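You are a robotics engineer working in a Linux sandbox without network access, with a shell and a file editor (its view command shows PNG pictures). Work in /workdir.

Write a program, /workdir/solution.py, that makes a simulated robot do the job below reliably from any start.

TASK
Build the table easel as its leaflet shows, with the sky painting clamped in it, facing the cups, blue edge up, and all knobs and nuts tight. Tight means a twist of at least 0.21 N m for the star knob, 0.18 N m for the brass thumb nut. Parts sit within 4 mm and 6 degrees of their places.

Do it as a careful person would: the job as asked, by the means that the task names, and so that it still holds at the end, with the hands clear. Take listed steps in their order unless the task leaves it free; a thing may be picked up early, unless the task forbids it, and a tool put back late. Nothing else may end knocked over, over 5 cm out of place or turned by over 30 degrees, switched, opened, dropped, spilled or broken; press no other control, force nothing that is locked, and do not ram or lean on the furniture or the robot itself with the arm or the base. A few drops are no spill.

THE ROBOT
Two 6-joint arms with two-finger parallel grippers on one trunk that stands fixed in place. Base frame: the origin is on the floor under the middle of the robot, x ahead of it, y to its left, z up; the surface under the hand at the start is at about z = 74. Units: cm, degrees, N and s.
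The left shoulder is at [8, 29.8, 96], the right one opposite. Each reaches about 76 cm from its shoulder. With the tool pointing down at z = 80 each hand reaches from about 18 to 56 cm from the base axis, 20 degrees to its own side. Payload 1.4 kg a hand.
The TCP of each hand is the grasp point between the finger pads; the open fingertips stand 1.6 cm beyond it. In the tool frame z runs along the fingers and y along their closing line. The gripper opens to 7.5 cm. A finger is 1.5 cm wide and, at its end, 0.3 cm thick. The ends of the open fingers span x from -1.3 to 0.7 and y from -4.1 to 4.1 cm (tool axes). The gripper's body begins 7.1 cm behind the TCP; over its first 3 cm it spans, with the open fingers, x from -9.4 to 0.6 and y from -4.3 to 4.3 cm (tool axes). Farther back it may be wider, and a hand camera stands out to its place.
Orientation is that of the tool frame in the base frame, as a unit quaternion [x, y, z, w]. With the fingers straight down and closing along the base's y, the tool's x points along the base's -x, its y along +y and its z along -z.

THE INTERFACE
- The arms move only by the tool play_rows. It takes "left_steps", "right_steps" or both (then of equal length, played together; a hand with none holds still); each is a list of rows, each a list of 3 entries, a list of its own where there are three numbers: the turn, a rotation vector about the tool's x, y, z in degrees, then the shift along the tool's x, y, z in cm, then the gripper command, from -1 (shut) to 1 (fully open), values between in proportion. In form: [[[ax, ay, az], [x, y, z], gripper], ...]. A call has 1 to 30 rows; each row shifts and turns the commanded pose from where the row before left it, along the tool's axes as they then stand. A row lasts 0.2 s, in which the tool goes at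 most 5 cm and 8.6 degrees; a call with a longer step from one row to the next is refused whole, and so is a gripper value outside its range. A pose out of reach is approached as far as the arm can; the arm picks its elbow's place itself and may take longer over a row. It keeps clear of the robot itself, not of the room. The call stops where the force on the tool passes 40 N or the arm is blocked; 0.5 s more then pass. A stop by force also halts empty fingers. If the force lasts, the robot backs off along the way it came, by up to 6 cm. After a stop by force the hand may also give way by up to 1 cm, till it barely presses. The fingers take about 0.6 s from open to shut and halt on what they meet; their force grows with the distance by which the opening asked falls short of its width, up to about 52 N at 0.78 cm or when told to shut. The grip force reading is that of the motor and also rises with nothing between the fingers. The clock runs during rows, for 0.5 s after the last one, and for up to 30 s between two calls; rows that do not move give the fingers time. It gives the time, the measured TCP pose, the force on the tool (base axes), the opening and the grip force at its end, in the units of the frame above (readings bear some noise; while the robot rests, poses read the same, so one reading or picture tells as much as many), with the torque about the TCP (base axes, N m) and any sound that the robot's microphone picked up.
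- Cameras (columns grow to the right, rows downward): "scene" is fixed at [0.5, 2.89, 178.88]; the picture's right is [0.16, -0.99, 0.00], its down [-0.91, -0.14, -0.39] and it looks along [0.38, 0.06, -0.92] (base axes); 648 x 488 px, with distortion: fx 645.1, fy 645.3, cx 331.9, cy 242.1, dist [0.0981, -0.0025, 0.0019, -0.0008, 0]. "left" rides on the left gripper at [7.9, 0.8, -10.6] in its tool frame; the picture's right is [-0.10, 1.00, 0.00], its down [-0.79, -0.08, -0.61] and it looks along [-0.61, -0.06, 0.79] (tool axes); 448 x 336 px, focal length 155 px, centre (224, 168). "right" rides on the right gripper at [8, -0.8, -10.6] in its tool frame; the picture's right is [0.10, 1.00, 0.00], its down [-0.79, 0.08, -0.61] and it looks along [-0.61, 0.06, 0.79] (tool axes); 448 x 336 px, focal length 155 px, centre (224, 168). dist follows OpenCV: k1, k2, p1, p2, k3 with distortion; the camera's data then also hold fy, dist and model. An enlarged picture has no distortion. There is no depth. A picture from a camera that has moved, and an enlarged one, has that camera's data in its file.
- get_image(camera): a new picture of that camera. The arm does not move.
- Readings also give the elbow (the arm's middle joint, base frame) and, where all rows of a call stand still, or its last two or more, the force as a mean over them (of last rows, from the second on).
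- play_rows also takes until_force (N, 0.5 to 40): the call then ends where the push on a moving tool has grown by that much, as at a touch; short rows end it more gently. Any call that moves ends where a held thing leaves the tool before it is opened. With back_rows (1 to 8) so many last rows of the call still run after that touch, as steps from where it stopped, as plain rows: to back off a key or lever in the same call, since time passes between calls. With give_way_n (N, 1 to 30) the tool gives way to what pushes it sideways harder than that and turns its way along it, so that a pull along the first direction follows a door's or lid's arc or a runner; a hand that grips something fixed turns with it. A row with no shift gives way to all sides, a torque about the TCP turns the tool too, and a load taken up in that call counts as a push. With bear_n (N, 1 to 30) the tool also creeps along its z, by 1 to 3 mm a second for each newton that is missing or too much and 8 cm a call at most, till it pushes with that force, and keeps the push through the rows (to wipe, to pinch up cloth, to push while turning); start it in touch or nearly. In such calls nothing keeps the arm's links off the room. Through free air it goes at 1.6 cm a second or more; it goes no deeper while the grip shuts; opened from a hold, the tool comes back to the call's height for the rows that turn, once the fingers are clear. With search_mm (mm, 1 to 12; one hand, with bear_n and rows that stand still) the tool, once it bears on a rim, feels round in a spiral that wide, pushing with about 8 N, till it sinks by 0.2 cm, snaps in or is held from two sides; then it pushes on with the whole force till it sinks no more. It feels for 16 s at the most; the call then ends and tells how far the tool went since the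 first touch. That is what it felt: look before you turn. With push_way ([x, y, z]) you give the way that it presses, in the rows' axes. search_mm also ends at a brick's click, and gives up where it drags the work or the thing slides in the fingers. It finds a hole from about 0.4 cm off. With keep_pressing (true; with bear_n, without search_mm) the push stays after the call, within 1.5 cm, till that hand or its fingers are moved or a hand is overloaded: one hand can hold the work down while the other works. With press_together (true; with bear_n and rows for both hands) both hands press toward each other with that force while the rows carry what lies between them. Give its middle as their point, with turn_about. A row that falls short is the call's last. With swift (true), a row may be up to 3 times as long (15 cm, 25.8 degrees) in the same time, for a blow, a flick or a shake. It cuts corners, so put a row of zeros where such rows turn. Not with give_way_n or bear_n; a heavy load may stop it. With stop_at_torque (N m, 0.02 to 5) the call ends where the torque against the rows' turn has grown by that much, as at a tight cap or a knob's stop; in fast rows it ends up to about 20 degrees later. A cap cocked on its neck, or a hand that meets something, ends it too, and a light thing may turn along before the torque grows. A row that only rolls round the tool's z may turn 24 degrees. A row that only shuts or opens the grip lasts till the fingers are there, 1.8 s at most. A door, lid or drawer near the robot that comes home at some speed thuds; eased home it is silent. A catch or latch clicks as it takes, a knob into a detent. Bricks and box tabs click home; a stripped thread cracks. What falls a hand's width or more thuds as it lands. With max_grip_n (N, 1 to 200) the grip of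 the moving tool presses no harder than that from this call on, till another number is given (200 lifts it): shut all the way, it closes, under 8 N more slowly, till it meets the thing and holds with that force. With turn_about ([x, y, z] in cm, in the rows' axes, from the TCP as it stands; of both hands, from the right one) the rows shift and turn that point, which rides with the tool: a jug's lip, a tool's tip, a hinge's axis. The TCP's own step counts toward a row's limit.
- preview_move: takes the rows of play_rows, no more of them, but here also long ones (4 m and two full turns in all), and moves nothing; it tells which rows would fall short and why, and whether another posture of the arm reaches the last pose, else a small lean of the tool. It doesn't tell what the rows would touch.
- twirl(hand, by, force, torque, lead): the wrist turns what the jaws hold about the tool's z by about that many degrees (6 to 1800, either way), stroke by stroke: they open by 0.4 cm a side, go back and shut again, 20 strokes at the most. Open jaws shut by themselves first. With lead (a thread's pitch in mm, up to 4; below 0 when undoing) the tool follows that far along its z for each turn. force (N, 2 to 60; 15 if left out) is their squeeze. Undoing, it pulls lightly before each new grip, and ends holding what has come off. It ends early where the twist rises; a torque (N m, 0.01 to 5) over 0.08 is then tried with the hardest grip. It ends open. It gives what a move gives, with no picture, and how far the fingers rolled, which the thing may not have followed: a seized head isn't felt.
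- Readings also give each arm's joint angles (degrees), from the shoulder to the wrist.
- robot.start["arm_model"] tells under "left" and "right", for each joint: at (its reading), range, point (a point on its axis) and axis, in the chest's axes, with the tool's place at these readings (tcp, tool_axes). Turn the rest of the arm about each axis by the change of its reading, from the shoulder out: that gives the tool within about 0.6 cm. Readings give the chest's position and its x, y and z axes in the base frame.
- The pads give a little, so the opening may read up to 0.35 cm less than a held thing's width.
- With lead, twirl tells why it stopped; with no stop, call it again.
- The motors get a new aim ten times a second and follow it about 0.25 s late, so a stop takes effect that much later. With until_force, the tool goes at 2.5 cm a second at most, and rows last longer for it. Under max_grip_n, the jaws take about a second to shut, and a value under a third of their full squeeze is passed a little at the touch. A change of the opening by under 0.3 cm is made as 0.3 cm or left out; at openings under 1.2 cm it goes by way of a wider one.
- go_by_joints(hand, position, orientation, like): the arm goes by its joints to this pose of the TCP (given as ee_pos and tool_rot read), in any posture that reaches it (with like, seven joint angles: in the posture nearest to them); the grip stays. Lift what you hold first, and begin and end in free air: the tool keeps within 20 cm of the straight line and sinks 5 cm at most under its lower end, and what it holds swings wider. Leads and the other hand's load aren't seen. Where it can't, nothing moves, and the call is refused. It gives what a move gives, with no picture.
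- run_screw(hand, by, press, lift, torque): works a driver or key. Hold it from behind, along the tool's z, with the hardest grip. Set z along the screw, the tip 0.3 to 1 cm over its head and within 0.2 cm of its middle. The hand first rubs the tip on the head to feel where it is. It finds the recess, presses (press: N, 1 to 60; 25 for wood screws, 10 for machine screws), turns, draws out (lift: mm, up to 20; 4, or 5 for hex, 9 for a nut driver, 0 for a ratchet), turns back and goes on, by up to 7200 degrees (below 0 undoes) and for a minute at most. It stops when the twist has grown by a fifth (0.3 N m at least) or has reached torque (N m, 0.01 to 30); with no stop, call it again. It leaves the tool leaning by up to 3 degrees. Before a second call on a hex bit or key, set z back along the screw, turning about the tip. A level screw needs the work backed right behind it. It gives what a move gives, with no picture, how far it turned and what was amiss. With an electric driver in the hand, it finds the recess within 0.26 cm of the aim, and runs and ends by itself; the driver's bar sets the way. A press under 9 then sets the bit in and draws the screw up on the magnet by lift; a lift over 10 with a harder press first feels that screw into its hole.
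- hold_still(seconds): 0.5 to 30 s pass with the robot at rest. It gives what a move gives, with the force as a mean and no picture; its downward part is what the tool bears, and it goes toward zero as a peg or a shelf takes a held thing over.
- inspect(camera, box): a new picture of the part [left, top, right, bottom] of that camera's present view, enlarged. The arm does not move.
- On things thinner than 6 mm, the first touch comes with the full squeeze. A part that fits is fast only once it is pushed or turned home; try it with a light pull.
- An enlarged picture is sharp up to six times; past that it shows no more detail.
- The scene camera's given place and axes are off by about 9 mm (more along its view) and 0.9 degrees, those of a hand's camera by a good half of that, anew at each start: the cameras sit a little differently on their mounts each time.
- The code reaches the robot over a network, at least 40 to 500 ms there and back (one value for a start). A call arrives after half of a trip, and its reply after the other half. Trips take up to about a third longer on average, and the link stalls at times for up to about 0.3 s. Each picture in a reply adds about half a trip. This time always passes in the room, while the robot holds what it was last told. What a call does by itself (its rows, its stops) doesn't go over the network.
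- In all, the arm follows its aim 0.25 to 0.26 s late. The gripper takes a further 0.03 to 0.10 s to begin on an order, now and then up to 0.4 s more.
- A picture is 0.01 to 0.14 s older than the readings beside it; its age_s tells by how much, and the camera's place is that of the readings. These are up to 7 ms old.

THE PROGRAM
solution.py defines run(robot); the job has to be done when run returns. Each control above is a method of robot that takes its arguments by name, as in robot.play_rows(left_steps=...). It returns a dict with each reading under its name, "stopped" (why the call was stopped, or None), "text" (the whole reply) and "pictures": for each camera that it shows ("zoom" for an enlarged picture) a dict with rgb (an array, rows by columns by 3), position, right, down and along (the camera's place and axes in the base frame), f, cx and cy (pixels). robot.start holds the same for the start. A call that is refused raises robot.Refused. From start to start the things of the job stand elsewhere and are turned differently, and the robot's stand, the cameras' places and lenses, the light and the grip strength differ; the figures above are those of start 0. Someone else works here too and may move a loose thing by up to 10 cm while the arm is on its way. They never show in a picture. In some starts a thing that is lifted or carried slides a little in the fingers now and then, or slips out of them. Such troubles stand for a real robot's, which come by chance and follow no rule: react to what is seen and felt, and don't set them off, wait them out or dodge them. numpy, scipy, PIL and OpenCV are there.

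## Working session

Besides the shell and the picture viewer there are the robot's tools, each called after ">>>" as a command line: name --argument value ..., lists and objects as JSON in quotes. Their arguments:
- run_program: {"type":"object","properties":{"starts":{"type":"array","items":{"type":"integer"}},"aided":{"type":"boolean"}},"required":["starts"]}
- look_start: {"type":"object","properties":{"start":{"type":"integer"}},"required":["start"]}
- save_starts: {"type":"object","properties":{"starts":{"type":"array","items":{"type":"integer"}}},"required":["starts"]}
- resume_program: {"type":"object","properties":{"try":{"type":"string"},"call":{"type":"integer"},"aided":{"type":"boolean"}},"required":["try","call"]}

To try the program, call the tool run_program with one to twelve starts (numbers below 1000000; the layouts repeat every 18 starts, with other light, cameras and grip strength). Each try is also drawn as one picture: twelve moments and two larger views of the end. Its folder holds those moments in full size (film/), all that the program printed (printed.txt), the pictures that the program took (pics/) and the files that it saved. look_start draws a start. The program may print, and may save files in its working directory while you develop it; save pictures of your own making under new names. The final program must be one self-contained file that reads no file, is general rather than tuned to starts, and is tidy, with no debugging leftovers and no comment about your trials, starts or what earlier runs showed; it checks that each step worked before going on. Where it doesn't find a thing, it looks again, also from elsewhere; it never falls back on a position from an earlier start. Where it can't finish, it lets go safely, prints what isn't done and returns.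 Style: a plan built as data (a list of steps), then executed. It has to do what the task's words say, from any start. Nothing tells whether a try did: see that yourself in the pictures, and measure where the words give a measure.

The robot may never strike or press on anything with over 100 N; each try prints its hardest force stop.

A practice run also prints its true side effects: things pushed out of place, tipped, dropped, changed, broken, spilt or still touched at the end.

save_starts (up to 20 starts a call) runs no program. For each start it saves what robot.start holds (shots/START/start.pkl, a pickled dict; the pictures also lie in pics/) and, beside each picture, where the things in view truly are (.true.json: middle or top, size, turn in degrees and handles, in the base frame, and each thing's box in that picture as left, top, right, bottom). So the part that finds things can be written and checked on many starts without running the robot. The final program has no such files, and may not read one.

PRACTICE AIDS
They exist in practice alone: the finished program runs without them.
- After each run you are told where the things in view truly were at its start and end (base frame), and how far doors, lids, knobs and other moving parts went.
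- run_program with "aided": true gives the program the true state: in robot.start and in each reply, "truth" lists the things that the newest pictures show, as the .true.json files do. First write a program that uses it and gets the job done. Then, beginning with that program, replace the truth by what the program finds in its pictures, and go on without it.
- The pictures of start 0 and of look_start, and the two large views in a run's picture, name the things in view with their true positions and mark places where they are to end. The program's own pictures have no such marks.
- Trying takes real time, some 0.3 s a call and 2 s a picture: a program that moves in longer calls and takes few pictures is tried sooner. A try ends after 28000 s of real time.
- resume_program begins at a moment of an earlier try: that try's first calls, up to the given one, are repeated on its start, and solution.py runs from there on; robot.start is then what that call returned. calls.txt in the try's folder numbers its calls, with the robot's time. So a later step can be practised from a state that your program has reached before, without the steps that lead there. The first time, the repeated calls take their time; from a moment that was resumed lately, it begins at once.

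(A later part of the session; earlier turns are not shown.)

```bash
cd /workdir; cat src/j_grasp.py src/g_find.py src/c_parts.py
```

```text
# ---------------------------------------------------------------- choosing how to hold a part

class Grasp:
    """The tool in a part's axes, the part's width between the pads, the opening to come with, and a cost."""

    def __init__(self, pose, width, opening, cost):
        self.pose, self.width, self.opening, self.cost = pose, width, opening, cost


def pinch(point, pitch, level, depth=0.7):
    """The tool with the point between its pads, depth beyond the TCP, raised or lowered till the fingers reach the level."""
    G = tool_at(point, 0, pitch) @ shift(-0.1, 0, -depth)
    return shift(z=level - apply(G, FINGERS[1].corners)[:, 2].min()) @ G


def across(width, opening, places, level, pitches, extra=0):
    """Grasps across a part that lies along x, from both of its ends' sides; the first place and pitch are the best."""
    return [Grasp(turn(Z, yaw) @ pinch((x, 0, 0), pitch, level), width, opening,
                  extra + abs(x - places[0]) / 4 + abs(pitch - pitches[0]) / 30)
            for yaw in (0, 180) for x in places for pitch in pitches]


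def about(width, opening, level, pitches, extra=0):
    """Grasps of a round part; the first pitch is the best."""
    return [Grasp(pinch((0, 0, 0), pitch, level), width, opening, extra + abs(pitch - pitches[0]) / 20) for pitch in pitches]


def moved(T, grasps):
    return [Grasp(T @ g.pose, g.width, g.opening, g.cost) for g in grasps]


def turns(step):
    return np.array([turn(Z, angle) for angle in range(0, 360, step)])


ROUND, TWO_WAYS, ONE_WAY = turns(15), turns(180), turns(360)
LAID = turn(X, 90) @ turn(Z, 90)
BY_SOCKET = [Grasp(shift(x=k * 8.97) @ turn(Z, 90) @ pinch((0.02, 0, 0), pitch, BEAM - 0.8 - pitch / 60, 1.4), 6.07, 7.5, 3 - pitch / 5)
             for k in (-1, 1) for pitch in (-10, -14, -18, -24)]
Handling = collections.namedtuple("Handling", "turns squeeze grasps")
HANDLING = {
    "base": Handling(ONE_WAY, 200, moved(shift(0, STUD_Y, BOARD), across(4, 5.6, (0,), 0.6, (0, 15, -15, 30)))),
    "beam": Handling(TWO_WAYS, 200, across(4, 5.0, (0,), 1.4, (0, 15, 30, -15))[:4] + BY_SOCKET),
    "knob": Handling(ROUND, 200, about(3.05, 4.4, 0.25, (0, 15, 30, 45, -15))),
    "upright": Handling(TWO_WAYS, 200, [Grasp(LAID @ pinch((z, 0, 0), pitch, -0.55), 1.8, 2.6, abs(z - 9) / 3 + abs(pitch + 20) / 15)
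                                       for z in (9, 11, 13) for pitch in (-30, -20, -12, 0)]),
    "peg": Handling(ROUND, 200, about(1.4, 2.8, 3.05, (-30, -42, -20, -10, 0, 15, 30, 45))
                    + moved(LAID @ turn(Z, 180), across(1.4, 2.8, (-3.9,), -0.5, (46, 35, 20, 0, -20), 4)[:5])),
    "ledge": Handling(ONE_WAY, 200, across(5.6, 6.8, (-8.9,), 0.2, (47, 43, 51)) + across(5.6, 6.8, (0, -4), 0.3, (0, 20, -20))),
    "painting": Handling(ONE_WAY, 200, across(1.8, 3.4, (0, -4), 11.2, (20, 32, 45)) + across(1.8, 3.4, (-7.5,), 11.0, (45, 60, 75), 2)),
    "clamp": Handling(ONE_WAY, 200, across(5.8, 7.0, (0, -3, -5.5, 3), 0.3, (15, 0, 30, 45))),
    "rail": Handling(TWO_WAYS, 200, across(2.4, 3.8, (0, -2.5, 2.5, -5, 5), 0.2, (15, 0, 30, 45))[:20]),
    "nut": Handling(ROUND, 200, about(2.6, 4.0, 0.3, (25, 35, 45, 12, 0, -15))),
    "cup": Handling(ROUND, 25, about(4.2, 5.8, 1.6, (30, 42, 50, 15, 0, -15, -30))),
}
NUDGE, YIELDING = 0.9, ("beam", "upright", "ledge", "clamp", "rail", "knob", "nut", "cup")
LIFT = np.array([shift(z=height) for height in (4.5, 2, 0)])


def over(part, height):
    """The offset from which a hand comes down on a part: at a slant, close to the robot's stand."""
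    return shift(0.3 * height * (part.bounds()[0][0] < FRONT + 1.5), 0, height)


def overhang(part):
    """How far a part has to slide out from under the stand before it can be lifted."""
    return max(0.0, FRONT + 0.6 - part.bounds()[0][0])


class Option(collections.namedtuple("Option", "cost arm grasp pose")):
    """A part at a pose, held by an arm with a grasp."""

    def room(self, obstacles):
        qs = [self.arm.joints_for(lift @ self.pose @ self.grasp.pose, 1) for lift in LIFT[::2]]
        return self.arm.room(qs, self.grasp.opening, obstacles, floor=0, own=False)


def strain(arm, tools):
    """How hard runs of tool poses (along the last axis but two) are on the arm; infinite where it can't do them."""
    q = inverse(arm.side, tools)
    lens = (tools @ arm.camera.local[:, 3])[..., :3]
    barred = (STAND.distance(lens.reshape(-1, 3)).reshape(lens.shape[:-1]) < 1.5) | (lens[..., 2] < TABLE + 1.2)
    least = np.where(barred, -1, slack(q)).min(-1)
    return np.where(least < 0, np.inf, np.maximum(0, 30 - least) ** 2 / 120 + np.abs(q[..., -1, 4:]) @ (1 / 90, 1 / 200))


def ease(arm, held, kind, poses, offsets):
    """The cost of this grasp for each of the part's poses and each of its like turns, obstacles aside."""
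    tools = offsets @ (poses[..., None, :, :] @ HANDLING[kind].turns @ held.pose)[..., None, :, :]
    lowest = tools[..., 2, :] @ np.array([(x, y, z, 1) for x, _, z in TIPS for y in both(held.opening / 2)]).T
    return np.where(lowest.min((-1, -2)) < TABLE - 0.1, np.inf, strain(arm, tools))


def only_nudges(arm, qs, gap, obstacles):
    """Whether the fingertips go free, so that their sloping backs at most edge a loose part aside."""
    firm = [body for body in obstacles if body.parent or body.kind not in YIELDING]
    tips = np.vstack([cloud[cloud[:, 2] > 0.8] + (0, way * gap / 2, 0) for way, cloud in FINGER_CLOUDS.items()])
    tips = np.vstack([apply(arm.tool_of(links(arm.side, q)), tips) for q in qs])
    return clearance(tips, obstacles, floor=0) > 0.15 and arm.room(qs, gap, firm, floor=TABLE - 0.6) > 0


def screened(eye, point, obstacles):
    """Whether a part hides what lies round the point from the eye."""
    point = point + 1.2 * unit(eye - point)
    near = [body for body in obstacles if body.kind in HANDLING and np.linalg.norm(body.T[:3, 3] - point) < 25]
    return any(body.shape.hides(apply(inv(body.T), eye), apply(inv(body.T), [point]), -0.3)[0] for body in near)


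def best_turn(arm, held, kind, T, offsets, obstacles):
    """The best of the like turns of a part at T for this grasp, with the hand going through the offsets."""
    best, costs = Option(math.inf, arm, held, None), ease(arm, held, kind, T, offsets)
    for k in np.argsort(costs):
        if costs[k] >= best.cost:
            break
        qs = [arm.joints_for(offset @ T @ HANDLING[kind].turns[k] @ held.pose, 1) for offset in offsets]
        if slack(np.array(qs)).min() < 2:
            continue
        room = arm.room(qs[-1:], held.opening, obstacles, floor=TABLE - 0.6)
        if room > -NUDGE:
            room = min(room, arm.room(qs[:-1], held.opening, obstacles, floor=TABLE - 0.6))
        cost = costs[k] + 4 * max(0, 0.7 - room)
        if cost < best.cost and HANDLING[kind].turns is ROUND:
            eye = (offsets[-2] @ T @ ROUND[k] @ held.pose @ arm.camera.local)[:3, 3]
            cost += 6 * screened(eye, apply(T, (0, 0, SHAPES[kind].corners[:, 2].max())), obstacles)
        if cost < best.cost and (room > 0 or room > -NUDGE and only_nudges(arm, qs, held.opening, obstacles)):
            best = Option(cost, arm, held, T @ HANDLING[kind].turns[k])
    return best


def options(arms, kind, T, offsets, obstacles):
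    """For each arm and grasp that can serve, the best way to hold a part at T."""
    found = (best_turn(arm, held, kind, T, offsets, obstacles) for arm in arms for held in HANDLING[kind].grasps)
    return {(option.arm, option.grasp): option for option in found if option.pose is not None}


def best_pair(picks, puts):
    """The cost, pick and put of the best grasp that serves at both ends."""
    pairs = [(picks[key].cost + puts[key].cost + key[1].cost, picks[key], puts[key]) for key in picks if key in puts]
    return min(pairs, key=lambda pair: pair[0], default=(math.inf, None, None))


FINGERTIP = Grasp(np.eye(4), 0, 0, 0)
TIPS = np.array([(0.68, 0, 1.55), (-0.35, 0, 1.4)])
TOUCHES = np.array([tool_at((0, 0, 0), yaw, pitch) @ turn(Z, roll) for yaw in range(-90, 91, 15)
                    for pitch in (-52, -40, -25, -12, 0, 20, 40, 52, 60, 70) for roll in (0, -60, 60, -90, 90)])


def hover(T, normal):
    return shift(*(1.5 * normal)) @ T @ shift(z=-2)


def best_touch(arms, points, normal, moves, obstacles, part=None, dent=0.4):
    """The option for setting shut fingertips on one of these points and going through the moves, denting no part deeper."""
    tips = TIPS @ TOUCHES[:, :3, :3].transpose(0, 2, 1)
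    tips = tips[np.arange(len(tips)), (tips @ normal).argmin(1)]
    tools = np.array([shift(*(point - tip)) @ R for point in points for R, tip in zip(TOUCHES, tips)])
    slants = np.degrees(np.arccos(np.clip(-tools[:, :3, 2] @ normal, -1, 1)))
    runs = np.stack([hover(tools, normal)] + [shift(*move) @ tools for move in moves] + [hover(shift(*moves[-1]) @ tools, normal)], 1)
    costs = np.array([strain(arm, runs) + np.where(slants < 66, slants / 15, np.inf) for arm in arms])
    for i, k in np.argwhere(np.isfinite(costs))[np.argsort(costs[np.isfinite(costs)])][:300]:
        arm = arms[i]
        qs = np.array([arm.joints_for(T, 1) for T in runs[k]])
        if slack(qs).min() > 1.5 and arm.room(qs, 0, obstacles) > 0.2:
            if part is None or arm.room([arm.joints_for(shift(*(dent * normal)) @ tools[k])], 0, [part]) > 0:
                return Option(costs[i, k], arm, FINGERTIP, tools[k])
    return None


# ---------------------------------------------------------------- finding things in pictures

# Tints are the logarithms of red / green, blue / green and green, less those of the mat: the usual ones and their spread.
MAT = [((0, 0, 0), (0.035, 0.05, 0.8))]
PALE_WOOD = [((0.28, -0.12, 0.05), (0.07, 0.1, 0.35))]
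DARK_WOOD = [((0.32, -0.06, -0.5), (0.1, 0.1, 0.4))]
BRASS = [((0.3, -0.65, -0.3), (0.12, 0.25, 0.5)), ((0.12, -0.1, 0.35), (0.06, 0.2, 0.15))]
BLACK = [((0.11, 0.11, -0.75), (0.06, 0.07, 0.4))]
STEEL = [((0.105, 0.1, -0.1), (0.04, 0.05, 0.8))]
WHITE = [((0.12, 0.11, 0.25), (0.05, 0.07, 0.3)), ((0.14, 0.09, 0.5), (0.08, 0.1, 0.2))]
Face = collections.namedtuple("Face", "tint height length width holes")
FACES = {"base": Face(PALE_WOOD, BOARD, 25, 14.5, [(x, STUD_Y, BOARD + 0.4) for x in both(STUD_X)]),
         "beam": Face(DARK_WOOD, BEAM, 24, 4, []),
         "ledge": Face(PALE_WOOD, LEDGE, 21, 5.6, [(x, LEDGE_Y + 0.3, LEDGE) for x in both(POST_X)]),
         "clamp": Face(DARK_WOOD, 2.3, 15, 5.8, [(x, CLAMP_Y + 0.3, 2.3) for x in both(POST_X)]),
         "upright": Face(PALE_WOOD, 1.8, 1.8, 23.6, [(0, -0.9, CROSS_HOLE)]),
         "rail": Face(PALE_WOOD, 1.2, 13.6, 2.4, []),
         "painting": Face(WHITE, 13.8, 18, 1.8, []),
         "cup": Face(STEEL, 3.0, 4.2, 4.2, []),
         "knob": Face(BLACK, 1.4, 3, 3, []),
         "nut": Face(BRASS, 1.4, 2.6, 2.6, []),
         "peg": Face(STEEL, 4.7, 1.3, 1.3, [])}
REST = {kind: np.eye(4) for kind in FACES} | {"upright": shift(0, -11.8, 0.9) @ turn(X, -90)}
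# How a part may lie, the usual way first: the painting comes in a holder, and a peg may topple.
STANCES = {kind: [(face, REST[kind])] for kind, face in FACES.items()}
STANCES["painting"].insert(0, (FACES["painting"], shift(z=0.8)))
STANCES["peg"].append((Face(STEEL, 1.2, 1.2, 4.6, []), shift(0, -2.7, 0.7) @ turn(X, -90)))
CELL = 0.4
AREA = np.stack(np.meshgrid(np.arange(10, 80, CELL), np.arange(-50, 62, CELL), indexing="ij"), -1)


def likeness(tints, usual):
    return np.max([np.exp(-0.5 * np.square((tints - np.float32(mean)) / np.float32(spread)).sum(-1)) for mean, spread in usual], 0)


class Sight(View):
    """A view that is kept for later, with its camera and the robot fixed as they stood."""

    def __init__(self, view, robot):
        self.__dict__.update(view.__dict__, camera=Body("camera", None, view.camera.T), charts={})
        self.robot = [body if body.shape is STAND else Body("robot", body.shape, body.T) for body in robot
                      if body.kind != "lens" or body.parent is not view.camera.parent]
        self.blind = self.cover(self.robot)
        levels = np.log(cv2.GaussianBlur(self.rgb, (0, 0), 0.8).astype(np.float32) + 6)
        self.tints = np.dstack([levels[..., 0] - levels[..., 1], levels[..., 2] - levels[..., 1], levels[..., 1]])
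        green = self.tints[::3, ::3][(self.tints[::3, ::3] * (1, 1, -1) < (-0.05, -0.01, -4.3)).all(-1)]
        self.tints -= np.median(green, 0) if len(green) > 200 else np.float32((-0.12, -0.1, 5.2))
        self.mat = likeness(self.tints, MAT)

    def cover(self, bodies):
        """The pixels in which these bodies hide the table, and a rim round them."""
        U = np.stack(np.meshgrid(*(np.arange(2, n, 4) for n in self.size)), -1)
        hidden = self.hidden(self.ground(U, TABLE).reshape(-1, 3), bodies).reshape(U.shape[:2])
        return cv2.resize(cv2.dilate(hidden.astype(np.uint8), np.ones((3, 3))), tuple(self.size), interpolation=cv2.INTER_NEAREST) > 0

    def sample(self, image, P):
        """What an image of this view has at the points, and how sharply it shows them: not at all where it doesn't."""
        Q = apply(inv(self.camera.T), P)
        U = self.project(Q)
        u, v = np.moveaxis(np.clip(U + 0.5, 0, self.size - 1).astype(int), -1, 0)
        sharp = np.minimum(self.f[0] * Q[..., 2] / (Q * Q).sum(-1), 4.5) ** 2
        return image[v, u], sharp * (self.inside(U, 1) & (Q[..., 2] > 2) & ~self.blind[v, u])


def mean_over(sights, images, P, unseen):
    total, weight = unseen, 1.0
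    for sight, image in zip(sights, images):
        values, sharp = sight.sample(image, P)
        total, weight = total + values * sharp, weight + sharp
    return total / weight


def level(z, grid=AREA):
    return np.dstack([grid, np.full(grid.shape[:2], TABLE + z)])


def candidates(face, sights, others):
    """Poses on the table at which a patch of the right size and tint lies, the likeliest first, with their scores."""
    chart = mean_over(sights, [likeness(sight.tints, face.tint) for sight in sights], level(face.height), 0.25)
    if others:
        taken = distances(level(1.0).reshape(-1, 3), others) < 0.2
        chart[taken.reshape(chart.shape)] = 0.0
    mats = [sight.mat for sight in sights]
    chart *= 1 - mean_over(sights, mats, level(face.height), 0.2)
    if face.length == face.width:
        chart -= np.maximum(*(cv2.morphologyEx(chart, cv2.MORPH_OPEN, np.ones(strip)) for strip in ((1, 25), (25, 1))))
    bare = mean_over(sights, mats, level(0), 0.2).astype(np.float32)
    n = math.ceil(math.hypot(face.length, face.width) / 2 / CELL) + 8
    offsets = np.stack(np.meshgrid(*[np.arange(-n, n + 1) * CELL] * 2, indexing="ij"), -1)
    yaws = [0] if face.length == face.width else range(0, 180, 3)
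    scores = []
    for yaw in yaws:
        off = np.abs(offsets @ turn(Z, yaw)[:2, :2])
        out = np.linalg.norm(off, axis=2) - face.width / 2 if len(yaws) == 1 else (off - (face.length / 2, face.width / 2)).max(2)
        inner, rim = np.clip(0.5 - out / CELL, 0, 1), np.clip(1.5 - np.abs(out - 0.8) / CELL, 0, 1)
        round_about = (np.abs(out - 1.8) < 1.2).astype(float)
        contrast = cv2.filter2D(chart.astype(np.float32), -1, inner / inner.sum() - 0.8 * rim / rim.sum())
        scores.append(contrast * np.minimum(1, cv2.filter2D(bare, -1, round_about / round_about.sum()) / 0.35))
    best, way = np.max(scores, 0), np.argmax(scores, 0)
    peaks = np.argwhere((best == cv2.dilate(best, np.ones((7, 7)))) & (best > 0.1))
    peaks = sorted(map(tuple, peaks), key=lambda peak: -best[peak])
    return [(best[peak], on_table(*AREA[peak], yaws[way[peak]])) for peak in peaks]


def blueness(sights, T):
    """How much bluer a painting at T is in front near its top than near its foot."""
    P = apply(T, [(x, -0.9, z) for z in (11.5, 3.5) for x in (-6, -3, 0, 3, 6)])
    facing = [sight for sight in sights if apply(inv(T), sight.camera.T[:3, 3])[1] < -4]
    blue = mean_over(facing, [sight.tints[..., 1] for sight in facing], P, np.zeros(len(P)))
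    return float(np.median(blue[:5]) - np.median(blue[5:]))


def try_at(body, riders, T, rest, sights, others, rng):
    """Fit the body, with what rides on it, to the sights that show it best, beginning at T. Returns its support."""
    body.local = T @ rest
    P = apply(body.T, body.shape.cloud(3.0))
    best = sorted(((sight.sample(sight.blind, P)[1].mean(), k) for k, sight in enumerate(sights)), reverse=True)[:5]
    shown = [sights[k] for sharp, k in best if sharp > 0.2]
    wide = np.clip(np.ptp(body.shape.corners, axis=0).max() / 12, 0.4, 1.2)
    alone = len({tuple(sight.camera.T[:3, 3]) for sight in sights}) == 1
    fit(shown, [body] + riders, {body: play((2 * alone, 2 * alone, 2), (wide, wide, alone))}, others + riders, rng=rng)
    each = np.array([(0, 0)] + [sight.support(part, others + riders + [body]) for sight in shown for part in [body] + riders])
    found = body.local @ inv(rest)
    body.local = on_table(*(T if alone else found)[:2, 3], heading(found)) @ rest
    return each[:, 0] @ each[:, 1] / (each[:, 1].sum() + 10)


def find(body, riders, sights, others, rng, near=None):
    """Search the sights for the body and leave it at its likeliest place. Returns how good a find that is."""
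    best, firm = (0.0, body.local), [other for other in others if is_small(body) or not is_small(other)]
    for face, rest in STANCES[body.kind][:1 if near is None else None]:
        found = [(score, T) for score, T in candidates(face, sights, others) if near is None or gap_between(near, T)[0] < 26]
        two_ended = face.holes or body.kind == "painting" or rest[2, 2] < 0.5
        for score, T in found[:20]:
            if 0.85 + score / 3 < best[0] and score < found[0][0]:
                break
            for yaw in (0, 180) if two_ended else (0,):
                merit = try_at(body, riders, T @ turn(Z, yaw), rest, sights, others, rng) + score / 3
                if face.holes and not riders:
                    tints = [sight.sample(sight.tints, apply(body.T, face.holes)) for sight in sights]
                    merit -= 0.15 * sum(likeness(tint, face.tint) @ sharp for tint, sharp in tints) / (1 + sum(sharp.sum() for _, sharp in tints))
                if body.kind == "painting":
                    merit += np.clip(blueness(sights, body.T), -0.3, 0.3) - 0.3
                if clearance(apply(body.T, body.shape.cloud(1.0)), firm, floor=0) < -0.4:
                    merit = 0.0
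                note("try", body.kind, round(float(score), 2), round(float(merit), 2), fmt(body.T))
                best = max(best, (merit, body.local), key=lambda item: item[0])
    body.local = best[1]
    return best[0]


def opened(mask, size):
    """The mask without what is narrower than the size."""
    return binary_opening(mask, np.ones((size, size)))


class Clutter:
    """All on the table that is neither mat nor a known thing, as high as the sights leave room for; what is narrow is low."""

    GRID = np.stack(np.meshgrid(np.arange(10.0, 95), np.arange(-70.0, 66), indexing="ij"), -1)
    TOP = 28

    def __init__(self, sights, things):
        mats = [cv2.erode((sight.mat > 0.3).astype(np.uint8), np.ones((2, 2))) for sight in sights]
        strange = [(mat == 0) & ~sight.cover(things) for sight, mat in zip(sights, mats)]
        clear = np.array([mean_over(sights, mats, level(z + 0.4, self.GRID), 0.0) > 0.12 for z in range(self.TOP)])
        known = distances(level(1.0, self.GRID).reshape(-1, 3), things).reshape(clear[0].shape) < 1.2
        bare = opened(mean_over(sights, mats, level(0, self.GRID), 0.0) + known > 0.4, 3).astype(np.uint8)
        patch = max(cv2.findContours(bare, cv2.RETR_EXTERNAL, cv2.CHAIN_APPROX_SIMPLE)[0], key=cv2.contourArea)
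        self.table = cv2.fillConvexPoly(np.zeros_like(bare), cv2.convexHull(patch), 1)
        odd = opened((mean_over(sights, strange, level(0.4, self.GRID), 0.0) > 0.5) & ~clear[0] & ~known & (cv2.erode(self.table, None) > 0), 2)
        filled = odd & ~np.maximum.accumulate(clear, 0)
        filled[5:] &= cv2.dilate(opened(odd, 7).astype(np.uint8), np.ones((7, 7))) > 0
        self.filled = np.moveaxis(filled, 0, -1)
        self.room = distance_transform_edt(~np.pad(self.filled, ((0, 0), (0, 0), (0, 5)))) - 0.7
        self.corners = box_corners(np.r_[self.GRID[0, 0], TABLE], np.r_[self.GRID[-1, -1], TABLE + self.TOP])

    def distance(self, P):
        return map_coordinates(self.room, (P - self.corners[0] - (0, 0, 0.4)).T, order=1, mode="nearest")

    def bears(self, P):
        """Whether the table lies under the points."""
        return map_coordinates(self.table, (P - self.corners[0]).T[:2], order=0) > 0


# Each part's origin is the middle of its underside, x runs along it and its front is -y.
BOARD, BEAM, SOCKET = 2.0, 3.6, 3.6
STUD_X, STUD_Y, STUD_TOP = 10.0, 3.75, 7.0
POST_X, POST_TOP, POST_TIP, CROSS_HOLE = 5.0, 23.8, 26.2, 5.2
PEG_SHANK, PEG_LENGTH = 2.6, 4.9
WELL_X, WELL_Y, WELL_DEPTH = 7.0, -4.0, 1.0
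LEDGE, LEDGE_Y, CLAMP_Y = 2.2, 1.1, 1.0


def part_shapes():
    base = Shape().block(both(12.5), both(7.25), (0.05, BOARD - 0.03))
    beam = Shape().block(both(12), both(2), (0, BEAM))
    ledge = Shape().bar(both(10.5), [(2.8, 0), (2.8, LEDGE), (-1.8, LEDGE), (-1.8, 3.97), (-2.8, 3.97), (-2.8, 0)])
    ledge.box(both(10.5), both(2.8), (0, LEDGE)).box(both(10.5), (-2.8, -1.8), (0, 3.97))
    clamp = Shape().bar(both(7.5), [(2.9, 0), (2.9, 2.3), (-2.9, 2.3), (-2.9, 0), (-2.25, 0), (-2.25, 0.7), (2.25, 0.7), (2.25, 0)])
    clamp.box(both(7.5), both(2.9), (0.7, 2.3)).box(both(7.5), (-2.9, -2.25), (0, 0.7)).box(both(7.5), (2.25, 2.9), (0, 0.7))
    rail = Shape().block(both(6.8), both(1.2), (0, 1.2))
    post = Shape().block(both(0.9), both(0.9), (0.23, 22.9)).frame(both(0.6), both(0.6), POST_TOP).frame(both(0.76), both(0.76), 0)
    for taper in (((0.9, 0.23), (0.76, 0)), ((0.9, 22.9), (0.6, POST_TOP))):
        post.solid([(a * w, b * w, z) for a in (-1, 1) for b in (-1, 1) for w, z in taper])
    post.barrel(0, 0, (POST_TOP, POST_TIP - 0.1), 0.3).ring((0, 0, POST_TIP - 0.1), 0.28)
    for k in (-1, 1):
        base.barrel(k * STUD_X, STUD_Y, (BOARD, STUD_TOP - 0.15), 0.39).ring((k * STUD_X, STUD_Y, STUD_TOP - 0.15), 0.37)
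        base.ring((k * WELL_X, WELL_Y, BOARD - 0.03), 2.12)
        beam.ring((k * STUD_X, 0, BEAM), 0.5).frame(both(0.93, k * POST_X), both(0.93), BEAM)
        ledge.frame(both(0.93, k * POST_X), both(0.93, LEDGE_Y), LEDGE)
        clamp.frame(both(0.93, k * POST_X), both(0.93, CLAMP_Y), 2.3)
        rail.ring((k * POST_X, 0, 1.2), 0.56)
        post.ring((0, k * 0.9, CROSS_HOLE), 0.41, X, Z)
        for j in (-1, 1):
            post.line((k * 0.9, j * 0.9, 22.9), (k * 0.6, j * 0.6, POST_TOP))
    peg = Shape().barrel(0, 0, (0, 0.25), 0.27, 0.39).barrel(0, 0, (0.25, PEG_SHANK), 0.39).ring((0, 0, 0.01), 0.27)
    peg.barrel(0, 0, (PEG_SHANK, PEG_LENGTH - 0.05), 0.7).ring((0, 0, PEG_SHANK), 0.7).ring((0, 0, PEG_LENGTH - 0.04), 0.66)
    cup = Shape().barrel(0, 0, (0, 3.3), 2.04, 2.07).ring((0, 0, 3.36), 2.17).ring((0, 0, 0.03), 2.04)
    nut = Shape().barrel(0, 0, (0.6, 1.4), 1.28).barrel(0, 0, (0, 0.6), 0.73)
    nut.ring((0, 0, 0.6), 1.28).ring((0, 0, 1.4), 1.28).ring((0, 0, 1.5), 0.31)
    knob = Shape().barrel(0, 0, (0.48, 1.45), 1.5).barrel(0, 0, (0, 0.48), 0.8)
    knob.ring((0, 0, 0.48), 1.5).ring((0, 0, 1.5), 1.47).ring((0, 0, 1.5), 0.4)
    painting = Shape().block(both(8.97), both(0.89), (0, 12.97))
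    return {"base": base, "beam": beam, "knob": knob, "upright": post, "peg": peg, "ledge": ledge,
            "painting": painting, "clamp": clamp, "rail": rail, "nut": nut, "cup": cup}


SHAPES = part_shapes()
CROSS_RINGS = Shape().ring((0, -0.9, CROSS_HOLE), 0.41, X, Z).ring((0, 0.9, CROSS_HOLE), 0.41, X, Z)
CROSS_RINGS.box(both(0.4), both(0.4), both(0.4, CROSS_HOLE))


def finger_shape(way):
    """One finger in the tool's axes, its pad at y = 0."""
    def piece(*corners):
        return shape.solid([(x, way * y, z) for x, ys, z in corners for y in ys])

    shape = Shape()
    shape.line(*[(x, way * y, z) for x, y, z in ((0.74, 2.28, -5.0), (0.72, 0.75, -1.29), (0.7, 0.27, 1.46), (0.62, 0.04, 1.55),
                                                 (-0.34, 0, 1.36), (-1.59, 0.01, 0.08), (-4.66, 0.21, -3.3))])
    piece((0.7, (0, 0.28), 1.55), (-0.35, (0, 0.25), 1.4), (0.72, (0, 0.75), -1.3), (-2.85, (0.1, 0.6), -1.3))
    piece((0.72, (0, 0.75), -1.3), (-2.85, (0.1, 0.6), -1.3), (0.74, (0.2, 2.2), -4.6), (-6.2, (0.2, 2.0), -4.6))
    piece((0.75, (0.2, 2.7), -4.6), (-9.5, (0.2, 2.7), -4.6), (0.75, (-0.5, 2.7), -7.1), (-9.5, (-0.5, 2.7), -7.1))
    return shape


def hand_shape():
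    hand = Shape().box((-9.4, 0.75), both(4.3), (-9.0, -5.7)).box((-9.4, -6.8), both(1.7), (-11.6, -9.0))
    return hand.cylinder(-HAND[0], 0, (-19.5, -9.0), (3.1, 3.1), 10)


def lens_shape(mount):
    """The hand's camera and its boom, in the tool's axes."""
    cube = apply(mount, list(itertools.product(both(1.3), both(1.3), (-2.8, -0.3))))
    return Shape().solid(cube).solid([apply(mount, (0, 0, -1.6)) * (k, k, 1) + (0, y, z) for k in (0, 1)
                                      for y in both(0.7) for z in both(0.7)])


FINGERS = {way: finger_shape(way) for way in (-1, 1)}
HAND_SHAPE = hand_shape()
LIMBS = [Shape().cylinder(0, 0, (-14, 4.5), (5, 5), 8),
         Shape().box(both(3), both(3.2), (0, 20)).box(both(3.8), both(4.2), (18, 30.2)),
         Shape().box((-3.5, 6), both(4.2), (-3.5, 9.5)).box((5, 24.5), both(3), (3, 9)),
         Shape().box((-3, 6), both(3.8), (-3.2, 3.2)).box((3, 10.3), both(3.2), (-10.6, -2)),
         Shape().box(both(3.2), both(3.2), (-3, 3))]
FRONT = 16.25
STAND = Shape().box((-14, FRONT), both(43.3), (79.5, 85.8)).cylinder(-4.4, 0.6, (83, 150), (4.5, 4.5), 8)
STAND.line((FRONT, -43, 79.5), (FRONT, 43, 79.5)).line((8, -43.3, 85.8), (FRONT, -43.3, 85.8), (FRONT, 43.3, 85.8), (8, 43.3, 85.8))
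```

```bash
cd /workdir; grep -hE "STEP|END" runs/039_start92/log.txt | cut -c1-100; tail -1 runs/039_start94/log.txt; df -h /workdir | tail -1; du -sh runs; cat sub.py
```

```text
   0 #0 STEP 0 survey  cpu 0 real 0
  76 #30 STEP 1 mount foot beam cpu 57 real 134
 159 #60 STEP 2 mount left knob cpu 60 real 178
 249 #120 STEP 3 tighten left knob cpu 66 real 270
 460 #217 STEP 4 mount right knob cpu 71 real 421
 521 #259 STEP 5 tighten right knob cpu 75 real 475
 727 #353 STEP 6 gather  cpu 80 real 622
 727 #353 STEP 7 face_easel  cpu 81 real 623
 785 #372 STEP 8 gather  cpu 98 real 673
 785 #372 STEP 9 lay_ready  cpu 99 real 673
 785 #372 STEP 10 mount right upright cpu 104 real 678
 852 #410 STEP 11 mount left upright cpu 108 real 731
 958 #468 STEP 12 mount right peg cpu 115 real 810
1057 #515 STEP 13 mount left peg cpu 123 real 885
1142 #559 STEP 14 mount ledge cpu 130 real 953
1233 #605 STEP 15 mount painting cpu 138 real 1040
1296 #639 STEP 16 mount top clamp cpu 145 real 1100
1378 #678 STEP 17 mount head rail cpu 152 real 1164
1450 #715 STEP 18 mount left nut cpu 158 real 1218
1676 #855 STEP 19 tighten left nut cpu 187 real 1469
1884 #959 STEP 20 mount right nut cpu 195 real 1681
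1943 #996 STEP 21 tighten right nut cpu 202 real 1731
2152 #1101 STEP 22 mount left cup cpu 211 real 1967
2220 #1141 STEP 23 mount right cup cpu 219 real 2035
2314 #1188 STEP 24 stand_clear  cpu 229 real 2119
2332 #1191 END cpu 230 real 2127
2830 #1427 END cpu 329 real 2504
/dev/vda        252G  7.2G   74G   9% /
5.6G	runs
def sub(f,a,b):
    import glob
    p=glob.glob('/workdir/src/'+f+'*')[0]; s=open(p).read(); assert s.count(a)==1,(f,a,s.count(a)); open(p,'w').write(s.replace(a,b))
def cut(f,a,b,new):
    """replace from the start of a up to (not including) b"""
    import glob
    p=glob.glob('/workdir/src/'+f+'*')[0]; s=open(p).read(); assert s.count(a)==1,(f,a,s.count(a)); i=s.index(a); j=s.index(b,i+1) if b else len(s); open(p,'w').write(s[:i]+new+s[j:])
```

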